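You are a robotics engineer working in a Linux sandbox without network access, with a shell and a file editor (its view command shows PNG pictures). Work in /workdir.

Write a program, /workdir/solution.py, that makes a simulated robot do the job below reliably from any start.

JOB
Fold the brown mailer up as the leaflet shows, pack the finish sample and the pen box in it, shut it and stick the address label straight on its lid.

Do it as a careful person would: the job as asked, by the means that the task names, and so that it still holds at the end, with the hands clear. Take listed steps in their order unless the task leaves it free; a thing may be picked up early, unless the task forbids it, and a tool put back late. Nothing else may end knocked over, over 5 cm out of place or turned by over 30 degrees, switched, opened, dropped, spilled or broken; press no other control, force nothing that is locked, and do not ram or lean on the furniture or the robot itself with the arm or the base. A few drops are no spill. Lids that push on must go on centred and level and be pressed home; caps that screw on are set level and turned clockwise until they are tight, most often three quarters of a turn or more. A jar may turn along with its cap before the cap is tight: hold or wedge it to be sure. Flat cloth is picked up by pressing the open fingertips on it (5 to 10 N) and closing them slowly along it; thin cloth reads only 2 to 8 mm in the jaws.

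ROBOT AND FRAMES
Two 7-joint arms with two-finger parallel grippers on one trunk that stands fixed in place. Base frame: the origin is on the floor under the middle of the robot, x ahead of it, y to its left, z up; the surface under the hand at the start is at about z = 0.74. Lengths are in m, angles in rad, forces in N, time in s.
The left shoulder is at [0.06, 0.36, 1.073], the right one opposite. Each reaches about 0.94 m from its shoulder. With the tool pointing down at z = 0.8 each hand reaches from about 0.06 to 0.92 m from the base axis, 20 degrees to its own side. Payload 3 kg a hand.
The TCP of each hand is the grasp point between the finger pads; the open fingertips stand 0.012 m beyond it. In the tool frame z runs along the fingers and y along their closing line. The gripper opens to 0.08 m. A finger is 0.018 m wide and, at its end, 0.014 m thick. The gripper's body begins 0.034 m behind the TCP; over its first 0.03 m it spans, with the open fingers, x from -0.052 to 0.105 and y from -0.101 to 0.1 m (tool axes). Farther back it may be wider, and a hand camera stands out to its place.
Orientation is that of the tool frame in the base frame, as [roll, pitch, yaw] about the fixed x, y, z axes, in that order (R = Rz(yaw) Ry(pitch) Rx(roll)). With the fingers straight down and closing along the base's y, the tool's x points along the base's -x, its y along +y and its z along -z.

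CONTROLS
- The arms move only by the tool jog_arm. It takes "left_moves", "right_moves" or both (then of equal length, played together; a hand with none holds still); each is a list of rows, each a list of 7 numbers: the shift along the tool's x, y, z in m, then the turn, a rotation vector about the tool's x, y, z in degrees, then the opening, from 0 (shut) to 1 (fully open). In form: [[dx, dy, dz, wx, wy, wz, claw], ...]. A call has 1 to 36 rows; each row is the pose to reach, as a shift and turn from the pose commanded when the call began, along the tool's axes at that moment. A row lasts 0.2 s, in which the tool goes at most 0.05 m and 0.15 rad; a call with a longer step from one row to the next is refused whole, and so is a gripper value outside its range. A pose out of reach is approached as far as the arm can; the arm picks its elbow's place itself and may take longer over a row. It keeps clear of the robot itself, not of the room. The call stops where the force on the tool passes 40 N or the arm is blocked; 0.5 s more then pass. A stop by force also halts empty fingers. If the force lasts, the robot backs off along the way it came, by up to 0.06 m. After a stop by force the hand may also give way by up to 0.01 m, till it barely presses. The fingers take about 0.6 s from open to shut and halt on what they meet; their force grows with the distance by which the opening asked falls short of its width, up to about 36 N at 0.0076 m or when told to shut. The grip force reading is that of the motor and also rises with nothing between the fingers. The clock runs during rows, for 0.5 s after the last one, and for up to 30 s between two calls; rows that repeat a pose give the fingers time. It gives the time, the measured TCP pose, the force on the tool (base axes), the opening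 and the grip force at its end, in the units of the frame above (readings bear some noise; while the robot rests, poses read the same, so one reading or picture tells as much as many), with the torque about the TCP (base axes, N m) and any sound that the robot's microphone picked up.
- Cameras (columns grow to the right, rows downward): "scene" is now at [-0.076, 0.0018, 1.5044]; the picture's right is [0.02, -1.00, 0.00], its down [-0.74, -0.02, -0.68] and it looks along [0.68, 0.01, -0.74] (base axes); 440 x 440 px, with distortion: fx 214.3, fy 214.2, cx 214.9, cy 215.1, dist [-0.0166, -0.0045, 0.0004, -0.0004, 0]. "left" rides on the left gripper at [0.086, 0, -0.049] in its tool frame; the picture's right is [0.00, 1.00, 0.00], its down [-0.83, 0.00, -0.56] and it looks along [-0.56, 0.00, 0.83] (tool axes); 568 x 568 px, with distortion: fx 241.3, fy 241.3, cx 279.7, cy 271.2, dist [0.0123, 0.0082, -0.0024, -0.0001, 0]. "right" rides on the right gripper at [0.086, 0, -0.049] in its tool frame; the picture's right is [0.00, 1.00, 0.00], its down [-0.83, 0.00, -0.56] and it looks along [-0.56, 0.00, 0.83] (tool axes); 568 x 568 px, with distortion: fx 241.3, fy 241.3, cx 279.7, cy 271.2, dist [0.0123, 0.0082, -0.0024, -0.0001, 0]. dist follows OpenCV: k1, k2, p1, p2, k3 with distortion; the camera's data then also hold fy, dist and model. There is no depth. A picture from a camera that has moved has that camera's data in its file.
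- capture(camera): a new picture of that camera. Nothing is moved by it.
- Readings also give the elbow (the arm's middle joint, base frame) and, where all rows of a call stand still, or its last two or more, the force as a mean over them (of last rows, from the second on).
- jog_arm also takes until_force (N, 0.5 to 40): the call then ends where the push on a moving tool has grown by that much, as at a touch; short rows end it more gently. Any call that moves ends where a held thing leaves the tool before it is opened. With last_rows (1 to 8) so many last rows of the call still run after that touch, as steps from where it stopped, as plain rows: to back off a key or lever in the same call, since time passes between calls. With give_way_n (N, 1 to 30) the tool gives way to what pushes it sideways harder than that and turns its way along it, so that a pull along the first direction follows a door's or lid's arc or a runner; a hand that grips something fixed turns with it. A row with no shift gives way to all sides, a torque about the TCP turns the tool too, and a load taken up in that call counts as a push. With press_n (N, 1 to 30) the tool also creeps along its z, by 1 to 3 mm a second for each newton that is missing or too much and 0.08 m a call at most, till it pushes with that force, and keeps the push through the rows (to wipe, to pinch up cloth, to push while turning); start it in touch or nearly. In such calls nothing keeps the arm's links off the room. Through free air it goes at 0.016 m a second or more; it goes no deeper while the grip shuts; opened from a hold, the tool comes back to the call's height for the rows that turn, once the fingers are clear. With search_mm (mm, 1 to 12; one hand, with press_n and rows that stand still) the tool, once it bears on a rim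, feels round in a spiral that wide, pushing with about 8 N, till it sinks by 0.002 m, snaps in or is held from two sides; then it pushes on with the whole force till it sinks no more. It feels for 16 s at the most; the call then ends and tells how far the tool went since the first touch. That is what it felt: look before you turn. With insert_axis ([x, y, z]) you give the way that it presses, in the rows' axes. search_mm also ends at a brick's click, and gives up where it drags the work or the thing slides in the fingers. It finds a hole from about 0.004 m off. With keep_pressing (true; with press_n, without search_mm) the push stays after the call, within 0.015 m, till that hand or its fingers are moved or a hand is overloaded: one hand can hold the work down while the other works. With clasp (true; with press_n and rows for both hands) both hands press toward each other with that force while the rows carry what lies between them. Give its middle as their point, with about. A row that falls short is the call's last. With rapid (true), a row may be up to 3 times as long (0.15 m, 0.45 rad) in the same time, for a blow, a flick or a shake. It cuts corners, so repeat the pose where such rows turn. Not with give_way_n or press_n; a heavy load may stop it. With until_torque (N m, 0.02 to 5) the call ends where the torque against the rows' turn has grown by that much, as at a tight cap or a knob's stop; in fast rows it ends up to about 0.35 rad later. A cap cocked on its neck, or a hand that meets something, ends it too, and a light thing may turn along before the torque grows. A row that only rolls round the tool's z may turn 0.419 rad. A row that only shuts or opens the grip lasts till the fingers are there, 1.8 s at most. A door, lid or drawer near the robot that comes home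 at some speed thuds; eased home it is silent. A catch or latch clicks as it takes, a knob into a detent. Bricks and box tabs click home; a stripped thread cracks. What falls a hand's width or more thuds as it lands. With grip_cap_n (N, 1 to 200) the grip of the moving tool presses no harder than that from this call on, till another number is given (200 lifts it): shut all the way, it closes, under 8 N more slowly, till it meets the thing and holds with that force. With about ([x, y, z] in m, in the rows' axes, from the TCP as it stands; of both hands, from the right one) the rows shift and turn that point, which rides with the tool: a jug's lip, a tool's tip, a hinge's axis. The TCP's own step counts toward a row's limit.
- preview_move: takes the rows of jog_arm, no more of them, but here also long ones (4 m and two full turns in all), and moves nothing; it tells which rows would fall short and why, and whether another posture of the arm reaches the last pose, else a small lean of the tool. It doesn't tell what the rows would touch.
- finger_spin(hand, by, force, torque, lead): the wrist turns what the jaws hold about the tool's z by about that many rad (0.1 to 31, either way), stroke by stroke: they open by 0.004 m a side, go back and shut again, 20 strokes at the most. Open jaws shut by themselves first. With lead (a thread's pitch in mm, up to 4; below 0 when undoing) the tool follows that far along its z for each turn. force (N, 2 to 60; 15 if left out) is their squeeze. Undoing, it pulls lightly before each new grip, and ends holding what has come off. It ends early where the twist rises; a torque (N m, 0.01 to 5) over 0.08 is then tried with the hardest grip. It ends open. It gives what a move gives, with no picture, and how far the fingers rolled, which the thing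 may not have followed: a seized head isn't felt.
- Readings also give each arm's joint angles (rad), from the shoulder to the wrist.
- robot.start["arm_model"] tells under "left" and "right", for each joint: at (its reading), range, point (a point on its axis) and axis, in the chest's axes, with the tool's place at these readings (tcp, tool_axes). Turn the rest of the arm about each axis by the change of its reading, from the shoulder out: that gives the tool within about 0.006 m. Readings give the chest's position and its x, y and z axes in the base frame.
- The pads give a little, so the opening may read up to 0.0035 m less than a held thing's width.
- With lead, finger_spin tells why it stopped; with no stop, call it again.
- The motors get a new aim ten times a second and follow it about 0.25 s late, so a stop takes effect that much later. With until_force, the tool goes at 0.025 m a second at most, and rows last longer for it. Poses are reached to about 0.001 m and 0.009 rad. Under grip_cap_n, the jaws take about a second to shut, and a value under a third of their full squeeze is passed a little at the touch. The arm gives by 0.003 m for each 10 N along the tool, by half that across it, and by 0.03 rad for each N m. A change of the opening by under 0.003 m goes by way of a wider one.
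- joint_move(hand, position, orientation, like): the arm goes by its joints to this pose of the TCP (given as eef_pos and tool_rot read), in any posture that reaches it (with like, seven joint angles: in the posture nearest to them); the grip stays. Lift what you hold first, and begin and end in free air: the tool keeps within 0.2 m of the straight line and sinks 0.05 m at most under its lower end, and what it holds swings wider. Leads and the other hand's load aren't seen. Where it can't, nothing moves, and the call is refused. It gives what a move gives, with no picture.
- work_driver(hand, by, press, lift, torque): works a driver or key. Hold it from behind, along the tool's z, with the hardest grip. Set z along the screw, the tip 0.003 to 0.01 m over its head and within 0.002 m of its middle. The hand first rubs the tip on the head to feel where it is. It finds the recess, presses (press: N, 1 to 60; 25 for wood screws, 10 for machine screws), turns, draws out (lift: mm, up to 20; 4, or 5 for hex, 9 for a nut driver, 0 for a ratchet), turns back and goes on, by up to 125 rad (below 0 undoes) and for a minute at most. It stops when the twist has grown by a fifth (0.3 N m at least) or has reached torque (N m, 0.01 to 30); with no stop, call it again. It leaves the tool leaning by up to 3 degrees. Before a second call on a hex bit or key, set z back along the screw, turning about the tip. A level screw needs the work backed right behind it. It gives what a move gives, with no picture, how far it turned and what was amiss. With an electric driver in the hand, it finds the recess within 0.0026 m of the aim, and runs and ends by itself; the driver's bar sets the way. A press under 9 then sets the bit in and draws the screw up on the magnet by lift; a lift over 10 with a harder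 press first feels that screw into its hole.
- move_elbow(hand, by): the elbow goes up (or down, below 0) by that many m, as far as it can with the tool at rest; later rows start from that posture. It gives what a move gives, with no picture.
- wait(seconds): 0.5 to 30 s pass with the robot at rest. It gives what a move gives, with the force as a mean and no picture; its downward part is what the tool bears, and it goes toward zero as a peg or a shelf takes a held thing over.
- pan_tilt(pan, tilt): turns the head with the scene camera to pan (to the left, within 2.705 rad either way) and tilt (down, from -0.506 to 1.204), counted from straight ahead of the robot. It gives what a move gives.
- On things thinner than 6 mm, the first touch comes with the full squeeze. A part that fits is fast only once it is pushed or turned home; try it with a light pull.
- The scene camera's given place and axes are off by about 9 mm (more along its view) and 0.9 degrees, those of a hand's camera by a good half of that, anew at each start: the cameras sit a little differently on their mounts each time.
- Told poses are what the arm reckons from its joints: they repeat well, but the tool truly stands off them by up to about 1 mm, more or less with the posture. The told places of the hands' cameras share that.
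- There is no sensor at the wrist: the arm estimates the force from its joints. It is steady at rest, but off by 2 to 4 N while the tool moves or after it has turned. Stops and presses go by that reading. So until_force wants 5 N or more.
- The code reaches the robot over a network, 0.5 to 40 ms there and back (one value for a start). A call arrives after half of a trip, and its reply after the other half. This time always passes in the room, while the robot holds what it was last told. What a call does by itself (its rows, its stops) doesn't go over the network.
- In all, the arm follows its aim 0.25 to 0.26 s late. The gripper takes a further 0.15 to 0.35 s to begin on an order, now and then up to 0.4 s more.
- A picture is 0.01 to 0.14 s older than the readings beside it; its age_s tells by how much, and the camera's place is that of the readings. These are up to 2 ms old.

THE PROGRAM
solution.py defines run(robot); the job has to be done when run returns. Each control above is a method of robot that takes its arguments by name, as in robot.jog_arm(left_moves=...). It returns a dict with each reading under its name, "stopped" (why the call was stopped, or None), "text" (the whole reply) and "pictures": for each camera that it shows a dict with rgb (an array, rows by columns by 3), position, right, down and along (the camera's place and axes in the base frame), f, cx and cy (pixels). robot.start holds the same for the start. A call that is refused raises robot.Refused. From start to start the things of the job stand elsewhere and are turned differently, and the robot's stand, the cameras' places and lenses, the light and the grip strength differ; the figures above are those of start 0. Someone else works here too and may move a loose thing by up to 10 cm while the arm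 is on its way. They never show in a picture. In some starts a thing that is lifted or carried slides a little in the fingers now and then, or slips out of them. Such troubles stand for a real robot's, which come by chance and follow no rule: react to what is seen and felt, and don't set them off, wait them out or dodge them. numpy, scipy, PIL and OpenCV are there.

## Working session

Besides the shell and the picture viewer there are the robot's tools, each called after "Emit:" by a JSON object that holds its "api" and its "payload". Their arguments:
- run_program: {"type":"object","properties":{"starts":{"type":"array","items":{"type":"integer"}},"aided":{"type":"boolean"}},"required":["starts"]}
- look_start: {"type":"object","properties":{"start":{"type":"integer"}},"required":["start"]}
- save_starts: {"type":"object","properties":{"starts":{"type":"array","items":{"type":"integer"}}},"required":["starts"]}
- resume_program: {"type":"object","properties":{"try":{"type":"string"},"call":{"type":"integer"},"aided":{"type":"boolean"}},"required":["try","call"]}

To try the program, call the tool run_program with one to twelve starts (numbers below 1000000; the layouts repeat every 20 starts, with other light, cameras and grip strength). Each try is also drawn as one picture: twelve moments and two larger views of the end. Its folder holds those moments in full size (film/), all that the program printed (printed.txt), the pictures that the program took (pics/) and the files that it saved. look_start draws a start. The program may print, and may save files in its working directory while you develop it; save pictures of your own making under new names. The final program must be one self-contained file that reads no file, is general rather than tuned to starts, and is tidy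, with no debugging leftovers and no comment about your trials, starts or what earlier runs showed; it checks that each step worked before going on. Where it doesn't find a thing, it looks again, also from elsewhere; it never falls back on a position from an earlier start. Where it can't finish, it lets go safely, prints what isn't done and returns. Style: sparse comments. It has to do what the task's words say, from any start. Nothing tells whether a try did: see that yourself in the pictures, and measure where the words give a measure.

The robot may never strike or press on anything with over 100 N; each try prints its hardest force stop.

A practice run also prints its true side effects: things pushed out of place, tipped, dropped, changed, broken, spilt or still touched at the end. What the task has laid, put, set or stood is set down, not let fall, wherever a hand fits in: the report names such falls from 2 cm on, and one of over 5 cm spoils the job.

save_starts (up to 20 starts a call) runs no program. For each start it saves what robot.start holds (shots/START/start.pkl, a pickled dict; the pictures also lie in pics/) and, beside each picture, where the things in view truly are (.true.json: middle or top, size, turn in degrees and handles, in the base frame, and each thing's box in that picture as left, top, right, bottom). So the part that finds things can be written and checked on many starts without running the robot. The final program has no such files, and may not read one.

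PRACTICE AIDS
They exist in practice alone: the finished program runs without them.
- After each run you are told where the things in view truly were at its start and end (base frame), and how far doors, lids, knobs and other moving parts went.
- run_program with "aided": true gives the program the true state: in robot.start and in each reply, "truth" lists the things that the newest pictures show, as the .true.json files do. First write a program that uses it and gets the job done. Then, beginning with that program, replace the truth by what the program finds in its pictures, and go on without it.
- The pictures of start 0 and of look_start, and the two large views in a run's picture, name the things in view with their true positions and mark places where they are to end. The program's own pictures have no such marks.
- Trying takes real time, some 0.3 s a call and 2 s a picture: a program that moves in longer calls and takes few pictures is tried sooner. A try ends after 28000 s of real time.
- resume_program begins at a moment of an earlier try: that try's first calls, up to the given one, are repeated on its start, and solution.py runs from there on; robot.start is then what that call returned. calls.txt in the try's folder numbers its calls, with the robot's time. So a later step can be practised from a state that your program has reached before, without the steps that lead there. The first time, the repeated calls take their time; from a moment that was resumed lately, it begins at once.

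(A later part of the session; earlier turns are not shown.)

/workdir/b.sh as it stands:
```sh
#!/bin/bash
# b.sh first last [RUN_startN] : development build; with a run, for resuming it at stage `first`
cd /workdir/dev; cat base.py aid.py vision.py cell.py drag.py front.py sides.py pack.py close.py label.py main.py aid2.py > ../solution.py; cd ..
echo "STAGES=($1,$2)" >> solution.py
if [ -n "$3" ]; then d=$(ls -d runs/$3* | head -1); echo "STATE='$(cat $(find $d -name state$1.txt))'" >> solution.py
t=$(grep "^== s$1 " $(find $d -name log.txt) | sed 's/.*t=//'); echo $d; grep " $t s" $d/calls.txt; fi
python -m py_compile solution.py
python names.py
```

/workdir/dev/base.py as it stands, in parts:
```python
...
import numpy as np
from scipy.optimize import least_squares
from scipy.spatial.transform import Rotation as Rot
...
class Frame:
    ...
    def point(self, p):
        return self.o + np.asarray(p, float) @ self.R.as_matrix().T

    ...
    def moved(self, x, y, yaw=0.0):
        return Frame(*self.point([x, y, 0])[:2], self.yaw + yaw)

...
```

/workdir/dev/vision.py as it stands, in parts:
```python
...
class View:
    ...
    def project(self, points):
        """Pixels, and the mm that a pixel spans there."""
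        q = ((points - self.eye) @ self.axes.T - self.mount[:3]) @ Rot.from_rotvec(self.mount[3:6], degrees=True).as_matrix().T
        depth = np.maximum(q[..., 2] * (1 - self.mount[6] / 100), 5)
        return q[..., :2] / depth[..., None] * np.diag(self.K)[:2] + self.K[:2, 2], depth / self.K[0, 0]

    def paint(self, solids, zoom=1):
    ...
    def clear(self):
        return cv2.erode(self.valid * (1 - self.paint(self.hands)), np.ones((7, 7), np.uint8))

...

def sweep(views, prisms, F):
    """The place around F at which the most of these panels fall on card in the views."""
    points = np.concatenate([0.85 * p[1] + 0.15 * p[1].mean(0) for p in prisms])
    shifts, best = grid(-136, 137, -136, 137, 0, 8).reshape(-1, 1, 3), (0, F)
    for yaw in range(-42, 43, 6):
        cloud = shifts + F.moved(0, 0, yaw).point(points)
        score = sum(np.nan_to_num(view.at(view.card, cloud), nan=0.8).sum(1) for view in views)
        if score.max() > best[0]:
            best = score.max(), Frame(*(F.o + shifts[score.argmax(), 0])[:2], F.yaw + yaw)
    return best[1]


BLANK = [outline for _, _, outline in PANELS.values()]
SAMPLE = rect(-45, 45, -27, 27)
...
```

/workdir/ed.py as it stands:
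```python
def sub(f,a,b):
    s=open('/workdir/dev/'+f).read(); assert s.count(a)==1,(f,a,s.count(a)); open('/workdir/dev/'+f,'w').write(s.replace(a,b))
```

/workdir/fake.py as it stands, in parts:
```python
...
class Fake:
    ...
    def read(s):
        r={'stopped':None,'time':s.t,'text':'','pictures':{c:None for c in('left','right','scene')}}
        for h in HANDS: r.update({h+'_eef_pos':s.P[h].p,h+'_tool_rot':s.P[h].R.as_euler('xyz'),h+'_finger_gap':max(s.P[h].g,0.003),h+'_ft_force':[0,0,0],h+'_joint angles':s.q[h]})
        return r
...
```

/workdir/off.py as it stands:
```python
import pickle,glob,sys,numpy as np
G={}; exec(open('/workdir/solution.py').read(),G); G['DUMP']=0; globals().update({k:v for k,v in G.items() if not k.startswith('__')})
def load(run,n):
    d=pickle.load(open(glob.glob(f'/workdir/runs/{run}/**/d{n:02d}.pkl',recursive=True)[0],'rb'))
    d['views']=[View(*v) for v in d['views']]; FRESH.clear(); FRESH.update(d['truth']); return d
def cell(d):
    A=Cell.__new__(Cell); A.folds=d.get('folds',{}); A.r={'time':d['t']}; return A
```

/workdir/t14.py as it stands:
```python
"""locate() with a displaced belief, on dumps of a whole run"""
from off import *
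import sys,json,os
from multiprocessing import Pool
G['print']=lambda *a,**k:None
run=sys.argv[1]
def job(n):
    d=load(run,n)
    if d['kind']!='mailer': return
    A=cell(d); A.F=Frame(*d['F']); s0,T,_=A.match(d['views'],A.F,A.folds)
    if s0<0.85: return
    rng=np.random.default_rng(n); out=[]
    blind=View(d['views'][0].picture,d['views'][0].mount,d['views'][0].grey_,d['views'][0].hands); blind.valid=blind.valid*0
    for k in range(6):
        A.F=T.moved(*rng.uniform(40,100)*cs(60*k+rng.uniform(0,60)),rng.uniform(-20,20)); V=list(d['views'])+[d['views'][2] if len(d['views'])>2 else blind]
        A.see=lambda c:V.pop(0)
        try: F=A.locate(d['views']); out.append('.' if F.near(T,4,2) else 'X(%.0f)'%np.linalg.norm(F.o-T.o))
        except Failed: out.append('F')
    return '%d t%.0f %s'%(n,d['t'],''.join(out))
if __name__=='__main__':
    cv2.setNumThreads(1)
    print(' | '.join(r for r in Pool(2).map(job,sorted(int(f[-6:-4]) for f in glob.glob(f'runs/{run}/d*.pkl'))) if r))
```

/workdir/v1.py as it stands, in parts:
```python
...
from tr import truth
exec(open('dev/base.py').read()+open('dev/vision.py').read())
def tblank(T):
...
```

```bash
cd /workdir && cat dev/close.py dev/label.py; cat dev/inject.py; cat lg
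```

```text
HINGE = np.array([0, 53, 60.7])


def wing_grip(F, side, angle, g=0):
    u, v = 44 * cs(angle)
    return F.pose(HINGE + [side * (72 + u), -v - 2, 58], rot('z', -side * angle) * leaning(side, 10), g)


def wing_pose(F, side, u, v, g, lid=88):
    """The inner finger's pad, u outside the wing's crease and v inside the lid, which stands open by `lid`."""
    R = rot('x', 90 - lid)
    return on_pad(F, HINGE + R.apply([side * (72 + u), -v, 62]), R * from_side(side, 25), g, [0, -1, -1])


def both(pose, F, *rows):
    return {HAND[side]: [pose(F, side, *row) for row in rows] for side in HAND}


def approach(A, poses, height):
    """Brings the hands over poses(F) and looks again from there, until they find the mailer where it was."""
    for _ in range(3):
        F = A.F
        hover(A, poses(F), height)
        if A.locate().near(F, 8, 4):
            break
    return A.F


def take_wings(A):
    def grips(F):
        return {HAND[side]: wing_grip(F, side, 0, 40) for side in HAND}

    F = A.F
    hover(A, {HAND[side]: F.pose([side * 170, -20, 100], plumb(-90), 40) for side in HAND}, 0)
    hover(A, {HAND[side]: grips(F)[HAND[side]].shifted(F.R.apply([side * 80, 0, 50])) for side in HAND}, 0)
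    for _ in range(3):
        F = approach(A, grips, 180)
        for h in HANDS:
            A.swivel(h, 0)
        A.go({h: P.up(45) for h, P in grips(F).items()})
        if not A.move(grips(F), v=100):
            A.go(both(wing_grip, F, (0,)))
            if all(A.layers(h) == 1 for h in HANDS):
                return F
        A.go({h: A.cmd[h].gap(40) for h in HANDS})
    raise Failed("the lid's wings could not be gripped")


def crease_wings(A):
    A.go({'left': lookout(A.F, -1)})
    if not A.locate().near(bench(A, 345), 30, 10):
        settle(A)
    F = take_wings(A)
    show(A, 'wings', F, L=2)  #dbg
    for side in HAND:
        A.go({HAND[side]: [wing_grip(F, side, a) for a in steps(0, 100, 10)]})
        show(A, 'spun', F, **{'LR'[side > 0] + 'LW': 100})  #dbg
        A.go({HAND[side]: [wing_grip(F, side, a) for a in steps(100, 40, 10)]})
        show(A, 'back', F, **{'LR'[side > 0] + 'LW': 48})  #dbg
    A.go(both(wing_grip, F, (40, 30)))
    A.go({h: A.cmd[h].up(40) for h in HANDS}, v=100)
    A.go({HAND[side]: A.cmd[HAND[side]].shifted(F.R.apply([side * 70, 0, 0])) for side in HAND})
    show(A, 'creased', F, LLW=50, RLW=50)  #dbg
    A.folds.update({'wing left': 40, 'wing right': 40})


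def fold_wings(A):
    """Pinches both wings flat against the lid, so that they stay turned in; the left hand keeps its hold."""
    def at(*rows):
        return {HAND[side]: [wing_pose(F, side, *row) for row in rows] for side in loose}

    loose = list(HAND)
    for _ in range(4):
        F = approach(A, lambda F: {HAND[side]: wing_pose(F, side, 80, 12, 56) for side in loose}, 0)
        A.go(at((45, 12, 56)))
        show(A, 'beside', F)  #dbg
        A.go(at((32, 12, 56), (18, 22, 56), (0, 26, 44)), v=40)
        show(A, 'in', F, LLW=122, RLW=122)  #dbg
        A.go(at((-8, 25, 30), (-20, 18, 22)), v=15)
        show(A, 'deep', F, LLW=122, RLW=122)  #dbg
        A.go(at((-20, 1, 0)), v=15, jump=True)
        A.wait(0.5)
        show(A, 'pinch', F, LLW=172, RLW=172)  #dbg
        loose = [side for side in HAND if A.layers(HAND[side]) != 2]
        A.folds.update({'wing left': 172, 'wing right': 172})
        for side in loose or [1]:
            leave_wing(A, F, side, 88)
        if not loose:
            return
    raise Failed("the lid's wings could not be folded in")


def leave_wing(A, F, side, lid):
    h = HAND[side]
    A.go({h: [wing_pose(F, side, *k, lid) for k in ((-17, 24, 30), (2, 26, 34))]}, v=20)
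    A.go({h: wing_pose(F, side, 70, 26, 34, lid)})
    A.folds['wing' + SIDE[side]] = 97
    show(A, 'free', F, **{'LR'[side > 0] + 'LW': 95})  #dbg


def on_lid(lid, s):
    """A point (y, z) on the lid's outer face, s from its hinge."""
    return HINGE[1:] + s * cs(180 - lid) + 1.5 * cs(90 - lid)


def on_flap(lid, flap, r):
    return HINGE[1:] + 99.5 * cs(180 - lid) + r * cs(180 - lid + flap) + 1.5 * cs(90 - lid + flap)


def roof(F, lid, flap):
    """One fingertip on the tuck flap and the other on the lid."""
    tilt = np.interp(lid, (24, 60), (13, -9))
    r, s = 47.5 * cs([lid + tilt, flap - lid - tilt])[1] / cs(flap)[1]
    return F.pose([16, *(on_flap(lid, flap, r) + on_lid(lid, 99.5 - s)) / 2], rot('x', tilt) * plumb(0), 50)


def bend_flap(A):
    def pushing(flap):
        return on_pad(F, [16, *on_flap(60, flap, 44) + [14, 0]], plumb(0), 50, [0, -1, 0])

    F = A.locate()
    A.go({'left': [wing_pose(F, -1, -19, 1, 0, lid) for lid in steps(88, 60, 7)]})
    show(A, 'tilted', F, L=32)  #dbg
    hover(A, {'right': pushing(-25).shifted(F.R.apply([130, 0, 0]))}, 235)
    hover(A, {'right': pushing(-25)}, 235)
    A.go({'right': [pushing(a) for a in steps(-40, 50, 15)]}, v=60)
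    show(A, 'f50', F, TF=50)  #dbg
    A.go({'right': roof(F, 60, 112)}, v=40)
    show(A, 'roof', F, 'left', TF=112)  #dbg
    leave_wing(A, F, -1, 60)
    A.go({'left': steadying(F, 130, 75)})
    need(A.bent({'lid': 32, 'flap': 108}), 'the tuck flap could not be bent')


def steadying(F, x, z):
    """The lower edges of the left fingertips, spread along the left wall."""
    return F.pose([-x, 0, z], from_side(-1, 15), 64, (-9, 0, 12))


def steer_flap(A):
    """Holds the box down and lowers the lid, the tuck flap bent far enough to pass behind the front wall."""
    A.go({'left': steadying(A.F, 81, 68)}, v=80)
    need(A.move({'left': steadying(A.F, 81, 52)}, v=8, until_force=7), 'the left hand missed the wall')
    A.go({'left': A.cmd['left'].up(-4)}, v=8)
    show(A, 'steady z%.1f' % A.measured('left').p[2], A.F)  #dbg
    lid = 60
    for flap in (114, 119, 124):
        for goal in (40, 24):
            A.go({'right': [roof(A.F, angle, flap) for angle in steps(lid, goal, 10)]}, v=30)
            lid, A.folds['lid'] = goal, 88 - goal
            A.locate()
            show(A, 'steer %d %d: %.0f %.0f' % (lid, flap, A.seen['lid'], A.seen['flap']), A.F, L=92, TF=1)  #dbg
            if A.seen['flap'] < 104:
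                break
        else:
            return
    raise Failed('the tuck flap does not go in')


def shut_lid(A):
    def pressing(lid, lean):
        return on_pad(F, [16, *on_lid(lid, 52)], rot('x', lean) * plumb(0), 70, [0, 1, 0])

    F = A.F
    A.go({'right': pressing(21, 15)}, v=6, w=8)
    show(A, 'let', F, L=71, TF=104)  #dbg
    A.go({'right': pressing(8, 0)}, v=20)
    show(A, 'l8', F, L=84, TF=96)  #dbg
    A.move({'right': pressing(0, 0).up(-12)}, v=10, until_force=18)
    home = A.measured('right').p[2] - 12 < 62.5
    show(A, 'home z%.1f' % (A.measured('right').p[2] - 12), F, L=90, TF=90)  #dbg
    A.go({h: A.cmd[h].up(20) for h in HANDS}, v=40)
    A.go({'left': lookout(F, -1), 'right': A.cmd['right'].up(40)})
    shut = {'wing left': 90, 'wing right': 90, 'back': 91, 'lid': 91, 'flap': 89, 'front': 84}
    need(home and A.bent(shut), 'the lid does not stay shut')
    show(A, 'shut', F, BW=91, L=92, TF=88)  #dbg


LABEL_X = 19


def label_grip(L, y, z, g=0, slope=57, x=16):
    """The right hand at the label's near right corner, its pads sloping up toward the robot."""
    return L.pose([x, y, z], rot('x', 90 - slope) * rot('y', 75) * plumb(180), g)


def upright(L):
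    """The label's place, its y pointing into the feeder."""
    return L.moved(0, 0, 180) if wrap(L.yaw) > 0 else L


def feeder(A):
    return upright(A.places['address label']).point([0, 43, 0])


def on_feeder(A, L):
    view = A.see('right')
    *label, housing = (np.nanmedian(view.at(view.light, L.point(grid(-21, 22, y, y + 12, 75)))) for y in (0, 20, 50))
    print('feeder', (label - housing).round(1)); dump(A, 'feeder', [view], L=ft(L))  #dbg
    return min(label) - housing > 0.8


def peel_label(A):
    """Gets a finger under the label's free end, pinches it and draws it off the feeder."""
    park(A, -1)
    for _ in range(3):
        L = upright(find(A, 'address label')[0])
        A.swivel('right', 0)
        hover(A, {'right': label_grip(L, -7, 74, 48, x=85)}, 130)
        A.go({'right': label_grip(L, -7, 74, 48, x=85)}, v=100)
        if on_feeder(A, L):
            A.go({'right': label_grip(L, -7, 74, 48)}, v=50)
            A.go({'right': label_grip(L, -17, 86, 16)}, v=12)
            A.go({'right': label_grip(L, -19, 88)}, jump=True)
            A.wait(0.7)
            A.go({'right': [label_grip(L, 1, 128), label_grip(L, 1, 150)]}, v=30)
            A.go({'right': label_grip(L, 1, 150, x=75)}, v=100)
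            lab(A, 'off', L)  #dbg
            if not on_feeder(A, L):
                return
    raise Failed('the label did not come off its feeder')


def thumb(L, x, y, z):
    return L.pose([x, y, z], leaning(-1, 20), 0, (8.8, 0, 12))


def stick_label(A):
    """Lays the label's far end on the lid, holds it there and draws the sticky finger out from under the rest."""
    hover(A, {'left': lookout(A.F, -1)}, 120)
    A.go({'left': lookout(A.F, -1)})
    for _ in range(3):
        F = A.F
        A.go({'right': label_grip(F.moved(LABEL_X, 0), 5, 150)}, v=150)
        if A.locate(CAMERAS).near(F, 8, 4):
            break
    F, L = A.F, A.F.moved(LABEL_X, 0)
    hover(A, {'left': thumb(L, -70, 32, 90)}, 120)
    A.go({'right': label_grip(L, 5, 122), 'left': thumb(L, -70, 32, 90)}, v=60)
    lab(A, 'above', F)  #dbg
    A.go({'right': label_grip(L, -12, 92, slope=68)}, v=20)
    lab(A, 'laid', F)  #dbg
    A.go({'left': thumb(L, -17, 32, 70)}, v=100)
    A.move({'left': thumb(L, -17, 32, 52)}, v=10, until_force=8)
    A.go({'left': A.cmd['left'].up(-2)})
    A.go({'right': label_grip(L, -11, 92, 14, 68)})
    A.go({'right': label_grip(L, -40, 86, 14, 68)}, v=15)
    lab(A, 'pull', F)  #dbg
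    A.go({'right': label_grip(L, -60, 110, 14, 68, 150)})
    A.go({'left': thumb(L, -17, 32, 120)}, v=40)


def press_label(A):
    """Presses the label on all over, from the end that is stuck to the other."""
    L = A.F.moved(LABEL_X, 0)
    park(A, 1)
    hover(A, {'left': L.pose([0, 31, 70], plumb(-90))}, 110)
    for y in (31, 15, 0, -15, -31):
        for gap in (0, 28):
            P = L.pose([0, y, 70], plumb(-90), gap)
            A.go({'left': [A.cmd['left'].up(10), P]}, v=50)
            need(A.move({'left': P.up(-20)}, v=12, until_force=7), 'the lid gives way under the label')
            show(A, 'dab z%.1f' % (A.measured('left').p[2] - 12), A.F)  #dbg
    A.go({'left': A.cmd['left'].up(12)}, v=30)
    A.go({'left': L.pose([0, 20, 150], plumb(-90), 80)})
    lab(A, 'done', A.F, 'left')  #dbg
    F = A.locate(('left', 'scene'))
    share, found = A.outline(A.views[0], 'label on card', F.moved(LABEL_X, 2), 61)
    print('label %.2f' % share, F.local(found.o).round(1), '%.1f' % (found.yaw - F.yaw))  #dbg
    need(share > 0.6 and found.near(F.moved(LABEL_X, 2), 15, 5), 'the label does not lie straight on the lid')
    park(A, -1)
DROPS=[]; CNT=[0]
_lp=lower_pile
def lower_pile(A):
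    CNT[0]=0; r=_lp(A)
    if DROPS: DROPS.pop(0)
    return r
_mv=Cell.move
def mv(s,paths,*a,**k):
    if sys._getframe(1).f_code.co_name=='bring':
        CNT[0]+=1
        if DROPS and DROPS[0][0]==CNT[0]:
            p=paths['left']; p=p if isinstance(p,Pose) else p[-1]
            P=s.cmd['left'].toward(p,DROPS[0][1])
            _mv(s,{'left':P},*a,**k); _mv(s,{'left':P.gap(60)}); _mv(s,{'left':P.up(25).gap(60)}); _mv(s,{'left':P.up(25).gap(0)}); s.look('left'); s.wait(.5); watch(s); print('DROP',DROPS[0])
            if k.get('retries')==0: return 'left the tool'
    return _mv(s,paths,*a,**k)
Cell.move=mv
#!/bin/bash
# lg RUN_startN [first [last]] : log of those stages
f=$(find /workdir/runs/$1 -name log.txt); awk -v a=${2:-0} -v b=${3:-99} '/^== s/{s=substr($2,2)+0} s>=a&&s<=b' $f | cut -c1-${W:-170}
```

```bash
cd /workdir && cat > /tmp/e.py <<'EOF'
from ed import sub
s=open('dev/vision.py').read()
old=s[s.index('def sweep('):s.index('BLANK = [')]
sub('vision.py', old, '''def sweep(views, prisms, F):
    """The place around F at which these panels cover the most card, and the least else, in the views."""
    gains = [(view.card - 0.5) * view.clear() * view.project(F.o)[1] ** 2 for view in views]

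    def loss(x):
        G = F.moved(*x)
        solids = [G.point(p) for p in prisms]
        return -sum(gain[view.paint(solids) > 0].sum() for view, gain in zip(views, gains))

    return F.moved(*differential_evolution(loss, [(-130, 130), (-130, 130), (-40, 40)], maxiter=20, popsize=6, seed=0, polish=False).x)


''')
sub('base.py','from scipy.optimize import least_squares','from scipy.optimize import differential_evolution, least_squares')
EOF
PYTHONPATH=. python /tmp/e.py && ./b.sh 0 99 && sed -i 's/for k in range(6):/for k in range(0,6,2):/; s/rng.uniform(0,60))/rng.uniform(0,120))/' t14.py && time python t14.py 105_start2016
```

```text
10 t61 ... | 11 t82 ... | 12 t92 ... | 13 t203 ... | 14 t211 ... | 15 t241 ... | 16 t255 ... | 17 t255 ... | 19 t320 ... | 20 t330 ... | 21 t346 ... | 22 t346 ... | 24 t386 ... | 29 t406 ... | 30 t408 ... | 32 t416 ... | 33 t419 ... | 34 t426 ... | 35 t456 ... | 38 t488 ... | 39 t488 ... | 41 t495 ... | 42 t498 ... | 43 t512 ... | 44 t512 ... | 49 t542 ... | 50 t602 ...
real	2m10.642s
user	4m9.593s
sys	0m6.380s
```

```bash
cd /workdir && cp -r dev old/dev_110 && (time python t14.py 105_start315) > /tmp/t14b.txt 2>&1 &
sleep 1; tail -3 /workdir/solution.py
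```

```text
    with open('log.txt','a') as f: builtins.print(*a,**k,file=f)
    if str(a[0])[:4] in('FAIL','Not ','Done'): builtins.print(*a,**k)
STAGES=(0,99)
```

Emit:
{"api": "run_program", "payload": {"starts": [3100,3121,3142,3163,3184,3205,3226,3247,3268,3289]}}

```text
start 3100: the program ran to its end; ended at 619 s after 378 calls; force stops 0; side effects: none; picture: runs/110_start3100/film.png
truly, at the start (base frame, m): brown mailer middle [0.529, 0.032, 0.741], turned -169.0 degrees; finish sample middle [0.499, 0.256, 0.748], turned -172.0 degrees; brown mailer inside top [0.53, 0.028, 0.743], turned -169.0 degrees; pen box middle [0.533, 0.404, 0.748], turned 164.0 degrees; address label middle [0.674, -0.309, 0.815], turned -107.0 degrees; label feeder middle [0.715, -0.322, 0.777], turned -107.0 degrees; brown mailer tuck flap middle [0.576, -0.199, 0.741], turned to -0.0 degrees (shut 90.0, open 0.0); brown mailer front wall middle [0.513, 0.111, 0.741], turned to 0.0 degrees (shut 90.0, open 0.0); brown mailer right front ear middle [0.413, 0.09, 0.741], turned to -0.0 degrees (shut 90.0, open 0.0); brown mailer lid middle [0.561, -0.125, 0.741], turned to -0.0 degrees (shut 90.0, open 0.0); brown mailer left lid wing middle [0.653, -0.106, 0.741], turned to 0.0 degrees (shut 90.0, open 0.0); brown mailer left front ear middle [0.614, 0.131, 0.741], turned to -0.0 degrees (shut 90.0, open 0.0); brown mailer right lid wing middle [0.47, -0.144, 0.741], turned to 0.0 degrees (shut 90.0, open 0.0); brown mailer back wall middle [0.546, -0.047, 0.741], turned to -0.0 degrees (shut 90.0, open 0.0); brown mailer left back ear middle [0.646, -0.025, 0.741], turned to 0.0 degrees (shut 90.0, open 0.0); brown mailer right outer wall middle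 [0.419, 0.01, 0.741], turned to -0.0 degrees (shut 90.0, open 0.0)
truly, at the end (base frame, m): brown mailer middle [0.479, 0.131, 0.741], turned -85.0 degrees; address label middle [0.482, 0.113, 0.8], turned -86.0 degrees; label feeder middle [0.715, -0.322, 0.777], turned -107.0 degrees; brown mailer left wall top middle [0.473, 0.211, 0.801], turned to 87.8 degrees (shut 90.0, open 0.0); brown mailer left outer wall middle [0.473, 0.214, 0.771], turned to 89.5 degrees (shut 90.0, open 0.0); brown mailer left lid wing middle [0.476, 0.198, 0.777], turned to 103.2 degrees (shut 90.0, open 0.0); brown mailer left inner wall middle [0.473, 0.207, 0.772], turned to 91.5 degrees (shut 90.0, open 0.0); brown mailer left front ear middle [0.441, 0.208, 0.772], turned to 89.4 degrees (shut 90.0, open 0.0); brown mailer lid middle [0.481, 0.131, 0.798], turned to 92.7 degrees (shut 90.0, open 0.0); brown mailer back wall middle [0.531, 0.135, 0.771], turned to 89.9 degrees (shut 90.0, open 0.0); brown mailer tuck flap middle [0.431, 0.127, 0.77], turned to 86.5 degrees (shut 90.0, open 0.0); brown mailer front wall middle [0.425, 0.126, 0.77], turned to 83.5 degrees (shut 90.0, open 0.0); brown mailer right wall top middle [0.486, 0.051, 0.801], turned to 86.0 degrees (shut 90.0, open 0.0); brown mailer right lid wing middle [0.488, 0.059, 0.777], turned to 89.0 degrees (shut 90.0, open 0.0); brown mailer right inner wall middle [0.485, 0.054, 0.772], turned to 93.3 degrees (shut 90.0, open 0.0); brown mailer right outer wall middle [0.486, 0.047, 0.771], turned to 89.5 degrees (shut 90.0, open 0.0)
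truly, parts that move: brown mailer tuck flap turns from 90 (shut) to 0 (open) degrees: -0 at the start, -31.1 to 115.7 on the way, 86.5 at the end; brown mailer front wall turns from 90 (shut) to 0 (open) degrees: 0 at the start, 0 to 121.3 on the way, 83.5 at the end; brown mailer right front ear turns from 90 (shut) to 0 (open) degrees: -0 at the start, -0.5 to 172 on the way, 89.5 at the end; brown mailer lid turns from 90 (shut) to 0 (open) degrees: -0 at the start, -2.1 to 92.7 on the way, 92.7 at the end; brown mailer left lid wing turns from 90 (shut) to 0 (open) degrees: 0 at the start, 0 to 172 on the way, 103.2 at the end; brown mailer left front ear turns from 90 (shut) to 0 (open) degrees: -0 at the start, -0 to 172 on the way, 89.4 at the end; brown mailer right lid wing turns from 90 (shut) to 0 (open) degrees: 0 at the start, -0.7 to 161.1 on the way, 89 at the end; brown mailer back wall turns from 90 (shut) to 0 (open) degrees: -0 at the start, -3.7 to 96.2 on the way, 89.9 at the end

start 3121: the program ran to its end; ended at 590 s after 366 calls; force stops 0; side effects: none; picture: runs/110_start3121/film.png
truly, at the start (base frame, m): brown mailer middle [0.505, -0.067, 0.741], turned -94.0 degrees; finish sample middle [0.55, 0.23, 0.748], turned -93.0 degrees; brown mailer inside top [0.509, -0.067, 0.743], turned -94.0 degrees; pen box middle [0.737, 0.15, 0.748], turned 17.0 degrees; address label middle [0.598, -0.364, 0.815], turned -58.0 degrees; label feeder middle [0.635, -0.341, 0.777], turned -58.0 degrees; brown mailer right inner wall middle [0.493, -0.244, 0.741], turned to -0.0 degrees (shut 90.0, open 0.0); brown mailer right wall top middle [0.495, -0.213, 0.741], turned to -0.0 degrees (shut 90.0, open 0.0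); brown mailer right back ear middle [0.578, -0.175, 0.741], turned to 0.0 degrees (shut 90.0, open 0.0); brown mailer right outer wall middle [0.497, -0.18, 0.741], turned to -0.0 degrees (shut 90.0, open 0.0); brown mailer right lid wing middle [0.659, -0.172, 0.741], turned to 0.0 degrees (shut 90.0, open 0.0); brown mailer right front ear middle [0.419, -0.164, 0.741], turned to -0.0 degrees (shut 90.0, open 0.0); brown mailer back wall middle [0.586, -0.073, 0.741], turned to -0.0 degrees (shut 90.0, open 0.0); brown mailer lid middle [0.665, -0.078, 0.741], turned to -0.0 degrees (shut 90.0, open 0.0); brown mailer left inner wall middle [0.518, 0.11, 0.741], turned to -0.0 degrees (shut 90.0, open 0.0); brown mailer left wall top middle [0.516, 0.078, 0.741], turned to -0.0 degrees (shut 90.0, open 0.0)
truly, at the end (base frame, m): brown mailer middle [0.485, 0.108, 0.741], turned -87.0 degrees; address label middle [0.485, 0.088, 0.8], turned -90.0 degrees; label feeder middle [0.635, -0.341, 0.777], turned -58.0 degrees; brown mailer left wall top middle [0.48, 0.188, 0.801], turned to 86.7 degrees (shut 90.0, open 0.0); brown mailer left outer wall middle [0.48, 0.191, 0.771], turned to 89.5 degrees (shut 90.0, open 0.0); brown mailer left inner wall middle [0.48, 0.184, 0.772], turned to 92.6 degrees (shut 90.0, open 0.0); brown mailer left lid wing middle [0.483, 0.175, 0.777], turned to 103.2 degrees (shut 90.0, open 0.0); brown mailer left front ear middle [0.448, 0.186, 0.772], turned to 89.5 degrees (shut 90.0, open 0.0); brown mailer lid middle [0.486, 0.108, 0.798], turned to 92.8 degrees (shut 90.0, open 0.0); brown mailer back wall middle [0.536, 0.11, 0.771], turned to 89.9 degrees (shut 90.0, open 0.0); brown mailer tuck flap middle [0.436, 0.105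, 0.77], turned to 86.4 degrees (shut 90.0, open 0.0); brown mailer front wall middle [0.43, 0.105, 0.77], turned to 83.5 degrees (shut 90.0, open 0.0); brown mailer right wall top middle [0.489, 0.027, 0.801], turned to 89.6 degrees (shut 90.0, open 0.0); brown mailer right lid wing middle [0.491, 0.038, 0.777], turned to 95.4 degrees (shut 90.0, open 0.0); brown mailer right inner wall middle [0.489, 0.031, 0.772], turned to 89.7 degrees (shut 90.0, open 0.0); brown mailer right outer wall middle [0.489, 0.024, 0.771], turned to 89.5 degrees (shut 90.0, open 0.0)
truly, parts that move: brown mailer right inner wall turns from 90 (shut) to 0 (open) degrees: -0 at the start, -0 to 109.7 on the way, 89.7 at the end; brown mailer right wall top turns from 90 (shut) to 0 (open) degrees: -0 at the start, -0 to 98.2 on the way, 89.6 at the end; brown mailer right back ear turns from 90 (shut) to 0 (open) degrees: 0 at the start, -8.3 to 172 on the way, 89.4 at the end; brown mailer right outer wall turns from 90 (shut) to 0 (open) degrees: -0 at the start, -2 to 90.8 on the way, 89.5 at the end; brown mailer right lid wing turns from 90 (shut) to 0 (open) degrees: 0 at the start, -0.1 to 172 on the way, 95.4 at the end; brown mailer right front ear turns from 90 (shut) to 0 (open) degrees: -0 at the start, -0.3 to 172 on the way, 89.6 at the end; brown mailer back wall turns from 90 (shut) to 0 (open) degrees: -0 at the start, -4.1 to 96.1 on the way, 89.9 at the end; brown mailer lid turns from 90 (shut) to 0 (open) degrees: -0 at the start, -2.3 to 92.8 on the way, 92.8 at the end

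start 3142: the program ran to its end; ended at 595 s after 368 calls; force stops 1, the hardest at 40 N; side effects: none; picture: runs/110_start3142/film.png
truly, at the start (base frame, m): brown mailer middle [0.436, -0.181, 0.741], turned -116.0 degrees; finish sample middle [0.485, 0.192, 0.748], turned -87.0 degrees; brown mailer inside top [0.44, -0.183, 0.743], turned -116.0 degrees; pen box middle [0.6, 0.127, 0.748], turned -115.0 degrees; address label middle [0.422, -0.505, 0.815], turned -90.0 degrees; brown mailer right wall top middle [0.372, -0.312, 0.741], turned to -0.0 degrees (shut 90.0, open 0.0); brown mailer right back ear middle [0.463, -0.308, 0.741], turned to 0.0 degrees (shut 90.0, open 0.0); brown mailer right outer wall middle [0.387, -0.282, 0.741], turned to -0.0 degrees (shut 90.0, open 0.0); brown mailer right inner wall middle [0.358, -0.341, 0.741], turned to -0.0 degrees (shut 90.0, open 0.0); brown mailer right lid wing middle [0.54, -0.336, 0.741], turned to 0.0 degrees (shut 90.0, open 0.0); label feeder middle [0.465, -0.505, 0.777], turned -90.0 degrees; brown mailer right front ear middle [0.32, -0.238, 0.741], turned to -0.0 degrees (shut 90.0, open 0.0); brown mailer back wall middle [0.509, -0.217, 0.741], turned to -0.0 degrees (shut 90.0, open 0.0); brown mailer lid middle [0.581, -0.252, 0.741], turned to -0.0 degrees (shut 90.0, open 0.0); brown mailer front wall middle [0.364, -0.145, 0.741], turned to 0.0 degrees (shut 90.0, open 0.0); brown mailer tuck flap middle [0.648, -0.285, 0.741], turned to -0.0 degrees (shut 90.0, open 0.0)
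truly, at the end (base frame, m): brown mailer middle [0.484, 0.095, 0.741], turned -88.0 degrees; address label middle [0.487, 0.076, 0.8], turned -88.0 degrees; brown mailer left wall top middle [0.48, 0.176, 0.801], turned to 88.9 degrees (shut 90.0, open 0.0); label feeder middle [0.465, -0.505, 0.777], turned -90.0 degrees; brown mailer left outer wall middle [0.48, 0.179, 0.771], turned to 89.5 degrees (shut 90.0, open 0.0); brown mailer left inner wall middle [0.481, 0.172, 0.772], turned to 90.4 degrees (shut 90.0, open 0.0); brown mailer left lid wing middle [0.484, 0.163, 0.777], turned to 103.2 degrees (shut 90.0, open 0.0); brown mailer left front ear middle [0.448, 0.174, 0.772], turned to 89.4 degrees (shut 90.0, open 0.0); brown mailer lid middle [0.485, 0.096, 0.798], turned to 92.8 degrees (shut 90.0, open 0.0); brown mailer back wall middle [0.535, 0.098, 0.771], turned to 89.8 degrees (shut 90.0, open 0.0); leaflet middle [0.84, -0.12, 0.873], turned -86.0 degrees; brown mailer tuck flap middle [0.436, 0.093, 0.77], turned to 86.4 degrees (shut 90.0, open 0.0); brown mailer front wall middle [0.429, 0.093, 0.77], turned to 83.5 degrees (shut 90.0, open 0.0); brown mailer right wall top middle [0.487, 0.015, 0.801], turned to 89.1 degrees (shut 90.0, open 0.0); painted swatch middle [0.915, 0.37, 0.749], turned -109.0 degrees; brown mailer right lid wing middle [0.489, 0.025, 0.777], turned to 94.5 degrees (shut 90.0, open 0.0)
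truly, parts that move: brown mailer right wall top turns from 90 (shut) to 0 (open) degrees: -0 at the start, -0.3 to 98.2 on the way, 89.1 at the end; brown mailer right back ear turns from 90 (shut) to 0 (open) degrees: 0 at the start, -8.3 to 172 on the way, 89.4 at the end; brown mailer right outer wall turns from 90 (shut) to 0 (open) degrees: -0 at the start, -2.7 to 90.8 on the way, 89.5 at the end; brown mailer right inner wall turns from 90 (shut) to 0 (open) degrees: -0 at the start, -0 to 109.4 on the way, 90.2 at the end; brown mailer right lid wing turns from 90 (shut) to 0 (open) degrees: 0 at the start, -0.1 to 172 on the way, 94.5 at the end; brown mailer right front ear turns from 90 (shut) to 0 (open) degrees: -0 at the start, -0.2 to 172 on the way, 89.6 at the end; brown mailer back wall turns from 90 (shut) to 0 (open) degrees: -0 at the start, -3.2 to 96.3 on the way, 89.8 at the end; brown mailer lid turns from 90 (shut) to 0 (open) degrees: -0 at the start, -2.2 to 92.8 on the way, 92.8 at the end

start 3163: the program ran to its end; ended at 667 s after 412 calls; force stops 2, the hardest at 40 N; side effects: none; picture: runs/110_start3163/film.png
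truly, at the start (base frame, m): brown mailer middle [0.578, 0.047, 0.741], turned 73.0 degrees; finish sample middle [0.655, 0.292, 0.748], turned -96.0 degrees; brown mailer inside top [0.574, 0.048, 0.743], turned 73.0 degrees; pen box middle [0.418, 0.286, 0.748], turned -141.0 degrees; address label middle [0.437, -0.309, 0.815], turned -84.0 degrees; brown mailer right inner wall middle [0.63, 0.217, 0.741], turned to -0.0 degrees (shut 90.0, open 0.0); brown mailer right wall top middle [0.62, 0.187, 0.741], turned to -0.0 degrees (shut 90.0, open 0.0); brown mailer right outer wall middle [0.611, 0.155, 0.741], turned to -0.0 degrees (shut 90.0, open 0.0); brown mailer right back ear middle [0.532, 0.168, 0.741], turned to 0.0 degrees (shut 90.0, open 0.0); brown mailer right front ear middle [0.684, 0.122, 0.741], turned to -0.0 degrees (shut 90.0, open 0.0); brown mailer right lid wing middle [0.451, 0.183, 0.741], turned to 0.0 degrees (shut 90.0, open 0.0); label feeder middle [0.48, -0.305, 0.777], turned -84.0 degrees; brown mailer left inner wall middle [0.526, -0.123, 0.741], turned to -0.0 degrees (shut 90.0, open 0.0); brown mailer back wall middle [0.5, 0.071, 0.741], turned to -0.0 degrees (shut 90.0, open 0.0); brown mailer left wall top middle [0.536, -0.092, 0.741], turned to -0.0 degrees (shut 90.0, open 0.0); brown mailer left front ear middle [0.624, -0.074, 0.741], turned to -0.0 degrees (shut 90.0, open 0.0)
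truly, at the end (base frame, m): brown mailer middle [0.483, 0.105, 0.741], turned -86.0 degrees; address label middle [0.486, 0.086, 0.8], turned -89.0 degrees; label feeder middle [0.48, -0.305, 0.777], turned -84.0 degrees; brown mailer left wall top middle [0.477, 0.185, 0.801], turned to 88.8 degrees (shut 90.0, open 0.0); brown mailer left outer wall middle [0.477, 0.189, 0.771], turned to 89.5 degrees (shut 90.0, open 0.0); brown mailer left lid wing middle [0.481, 0.172, 0.777], turned to 103.2 degrees (shut 90.0, open 0.0); brown mailer left inner wall middle [0.478, 0.182, 0.772], turned to 90.5 degrees (shut 90.0, open 0.0); brown mailer left front ear middle [0.445, 0.183, 0.772], turned to 89.4 degrees (shut 90.0, open 0.0); brown mailer lid middle [0.485, 0.105, 0.798], turned to 92.6 degrees (shut 90.0, open 0.0); brown mailer back wall middle [0.534, 0.109, 0.771], turned to 90.1 degrees (shut 90.0, open 0.0); brown mailer tuck flap middle [0.435, 0.102, 0.77], turned to 86.7 degrees (shut 90.0, open 0.0); brown mailer front wall middle [0.428, 0.102, 0.77], turned to 83.5 degrees (shut 90.0, open 0.0); brown mailer right wall top middle [0.489, 0.025, 0.801], turned to 84.9 degrees (shut 90.0, open 0.0); brown mailer right lid wing middle [0.49, 0.035, 0.777], turned to 93.7 degrees (shut 90.0, open 0.0); brown mailer right inner wall middle [0.488, 0.029, 0.772], turned to 94.3 degrees (shut 90.0, open 0.0); brown mailer right outer wall middle [0.489, 0.022, 0.771], turned to 89.5 degrees (shut 90.0, open 0.0)
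truly, parts that move: brown mailer right inner wall turns from 90 (shut) to 0 (open) degrees: -0 at the start, -0 to 109.9 on the way, 94.3 at the end; brown mailer right wall top turns from 90 (shut) to 0 (open) degrees: -0 at the start, -0.2 to 85.5 on the way, 84.9 at the end; brown mailer right outer wall turns from 90 (shut) to 0 (open) degrees: -0 at the start, -2.2 to 90.8 on the way, 89.5 at the end; brown mailer right back ear turns from 90 (shut) to 0 (open) degrees: 0 at the start, -7.9 to 172 on the way, 89.4 at the end; brown mailer right front ear turns from 90 (shut) to 0 (open) degrees: -0 at the start, -0.2 to 172 on the way, 89.5 at the end; brown mailer right lid wing turns from 90 (shut) to 0 (open) degrees: 0 at the start, -1.2 to 172 on the way, 93.7 at the end; brown mailer left inner wall turns from 90 (shut) to 0 (open) degrees: -0 at the start, -0 to 122.2 on the way, 90.5 at the end; brown mailer back wall turns from 90 (shut) to 0 (open) degrees: -0 at the start, -3.1 to 96 on the way, 90.1 at the end

start 3184: the program ran to its end; ended at 362 s after 221 calls; force stops 1, the hardest at 46 N; side effects: none; picture: runs/110_start3184/film.png
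truly, at the start (base frame, m): brown mailer middle [0.389, 0.091, 0.741], turned -73.0 degrees; finish sample middle [0.409, 0.392, 0.748], turned -152.0 degrees; brown mailer inside top [0.393, 0.092, 0.743], turned -73.0 degrees; pen box middle [0.626, 0.315, 0.748], turned 13.0 degrees; address label middle [0.594, -0.272, 0.815], turned -68.0 degrees; brown mailer right inner wall middle [0.44, -0.08, 0.741], turned to -0.0 degrees (shut 90.0, open 0.0); label feeder middle [0.634, -0.256, 0.777], turned -68.0 degrees; brown mailer left inner wall middle [0.339, 0.261, 0.741], turned to -0.0 degrees (shut 90.0, open 0.0); brown mailer right wall top middle [0.431, -0.049, 0.741], turned to -0.0 degrees (shut 90.0, open 0.0); brown mailer left wall top middle [0.348, 0.231, 0.741], turned to -0.0 degrees (shut 90.0, open 0.0); brown mailer left back ear middle [0.436, 0.212, 0.741], turned to 0.0 degrees (shut 90.0, open 0.0); brown mailer right back ear middle [0.495, 0.015, 0.741], turned to 0.0 degrees (shut 90.0, open 0.0); brown mailer right outer wall middle [0.421, -0.017, 0.741], turned to -0.0 degrees (shut 90.0, open 0.0); brown mailer left outer wall middle [0.357, 0.199, 0.741], turned to -0.0 degrees (shut 90.0, open 0.0); brown mailer left lid wing middle [0.517, 0.226, 0.741], turned to 0.0 degrees (shut 90.0, open 0.0); brown mailer right lid wing middle [0.57, 0.047, 0.741], turned to 0.0 degrees (shut 90.0, open 0.0)
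truly, at the end (base frame, m): brown mailer middle [0.477, 0.173, 0.741], turned -97.0 degrees; finish sample middle [0.591, 0.45, 0.748], turned 180.0 degrees; brown mailer inside top [0.481, 0.173, 0.743], turned -97.0 degrees; pen box middle [0.61, 0.451, 0.765], turned 90.0 degrees; address label middle [0.594, -0.272, 0.815], turned -68.0 degrees; brown mailer tuck flap middle [0.523, 0.168, 0.926], turned to 0.4 degrees (shut 90.0, open 0.0); brown mailer right lid wing middle [0.516, 0.074, 0.85], turned to 1.3 degrees (shut 90.0, open 0.0); brown mailer left lid wing middle [0.539, 0.26, 0.85], turned to 0.7 degrees (shut 90.0, open 0.0); brown mailer left wall top middle [0.487, 0.253, 0.801], turned to 89.9 degrees (shut 90.0, open 0.0); brown mailer lid middle [0.528, 0.167, 0.85], turned to 5.9 degrees (shut 90.0, open 0.0); brown mailer right wall top middle [0.467, 0.094, 0.801], turned to 87.0 degrees (shut 90.0, open 0.0); brown mailer left outer wall middle [0.487, 0.256, 0.771], turned to 89.5 degrees (shut 90.0, open 0.0); brown mailer left inner wall middle [0.486, 0.249, 0.772], turned to 89.4 degrees (shut 90.0, open 0.0); brown mailer right inner wall middle [0.468, 0.097, 0.772], turned to 92.3 degrees (shut 90.0, open 0.0); brown mailer right outer wall middle [0.467, 0.09, 0.771], turned to 89.5 degrees (shut 90.0, open 0.0); brown mailer left back ear middle [0.517, 0.249, 0.771], turned to 89.4 degrees (shut 90.0, open 0.0)
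truly, parts that move: brown mailer right inner wall turns from 90 (shut) to 0 (open) degrees: -0 at the start, -0 to 108.8 on the way, 92.3 at the end; brown mailer left inner wall turns from 90 (shut) to 0 (open) degrees: -0 at the start, -0 to 122.1 on the way, 89.4 at the end; brown mailer right wall top turns from 90 (shut) to 0 (open) degrees: -0 at the start, -0 to 98.8 on the way, 87 at the end; brown mailer left wall top turns from 90 (shut) to 0 (open) degrees: -0 at the start, -0.3 to 90.9 on the way, 89.9 at the end; brown mailer left back ear turns from 90 (shut) to 0 (open) degrees: 0 at the start, -0.9 to 172 on the way, 89.4 at the end; brown mailer right back ear turns from 90 (shut) to 0 (open) degrees: 0 at the start, -8 to 172 on the way, 89.7 at the end; brown mailer right outer wall turns from 90 (shut) to 0 (open) degrees: -0 at the start, -2.9 to 90.7 on the way, 89.5 at the end; brown mailer left outer wall turns from 90 (shut) to 0 (open) degrees: -0 at the start, -0.3 to 90.6 on the way, 89.5 at the end
FAILED a move was cut short: stopped in row 3 (right hand): the force on the tool passed its limi

start 3205: the program ran to its end; ended at 616 s after 377 calls; force stops 0; side effects: none; picture: runs/110_start3205/film.png
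truly, at the start (base frame, m): brown mailer middle [0.467, 0.005, 0.741], turned -131.0 degrees; finish sample middle [0.711, 0.247, 0.748], turned -138.0 degrees; brown mailer inside top [0.47, 0.002, 0.743], turned -131.0 degrees; pen box middle [0.493, 0.294, 0.748], turned 133.0 degrees; address label middle [0.371, -0.357, 0.815], turned -89.0 degrees; brown mailer right lid wing middle [0.527, -0.171, 0.741], turned to 0.0 degrees (shut 90.0, open 0.0); label feeder middle [0.414, -0.356, 0.777], turned -89.0 degrees; brown mailer tuck flap middle [0.645, -0.15, 0.741], turned to -0.0 degrees (shut 90.0, open 0.0); brown mailer right back ear middle [0.46, -0.125, 0.741], turned to 0.0 degrees (shut 90.0, open 0.0); brown mailer lid middle [0.588, -0.101, 0.741], turned to -0.0 degrees (shut 90.0, open 0.0); brown mailer back wall middle [0.529, -0.049, 0.741], turned to -0.0 degrees (shut 90.0, open 0.0); leaflet middle [0.8, -0.098, 0.873], turned -91.0 degrees; brown mailer right outer wall middle [0.393, -0.081, 0.741], turned to -0.0 degrees (shut 90.0, open 0.0); brown mailer right wall top middle [0.372, -0.105, 0.741], turned to -0.0 degrees (shut 90.0, open 0.0); brown mailer left front ear middle [0.474, 0.134, 0.741], turned to -0.0 degrees (shut 90.0, open 0.0); brown mailer right inner wall middle [0.351, -0.13, 0.741], turned to -0.0 degrees (shut 90.0, open 0.0)
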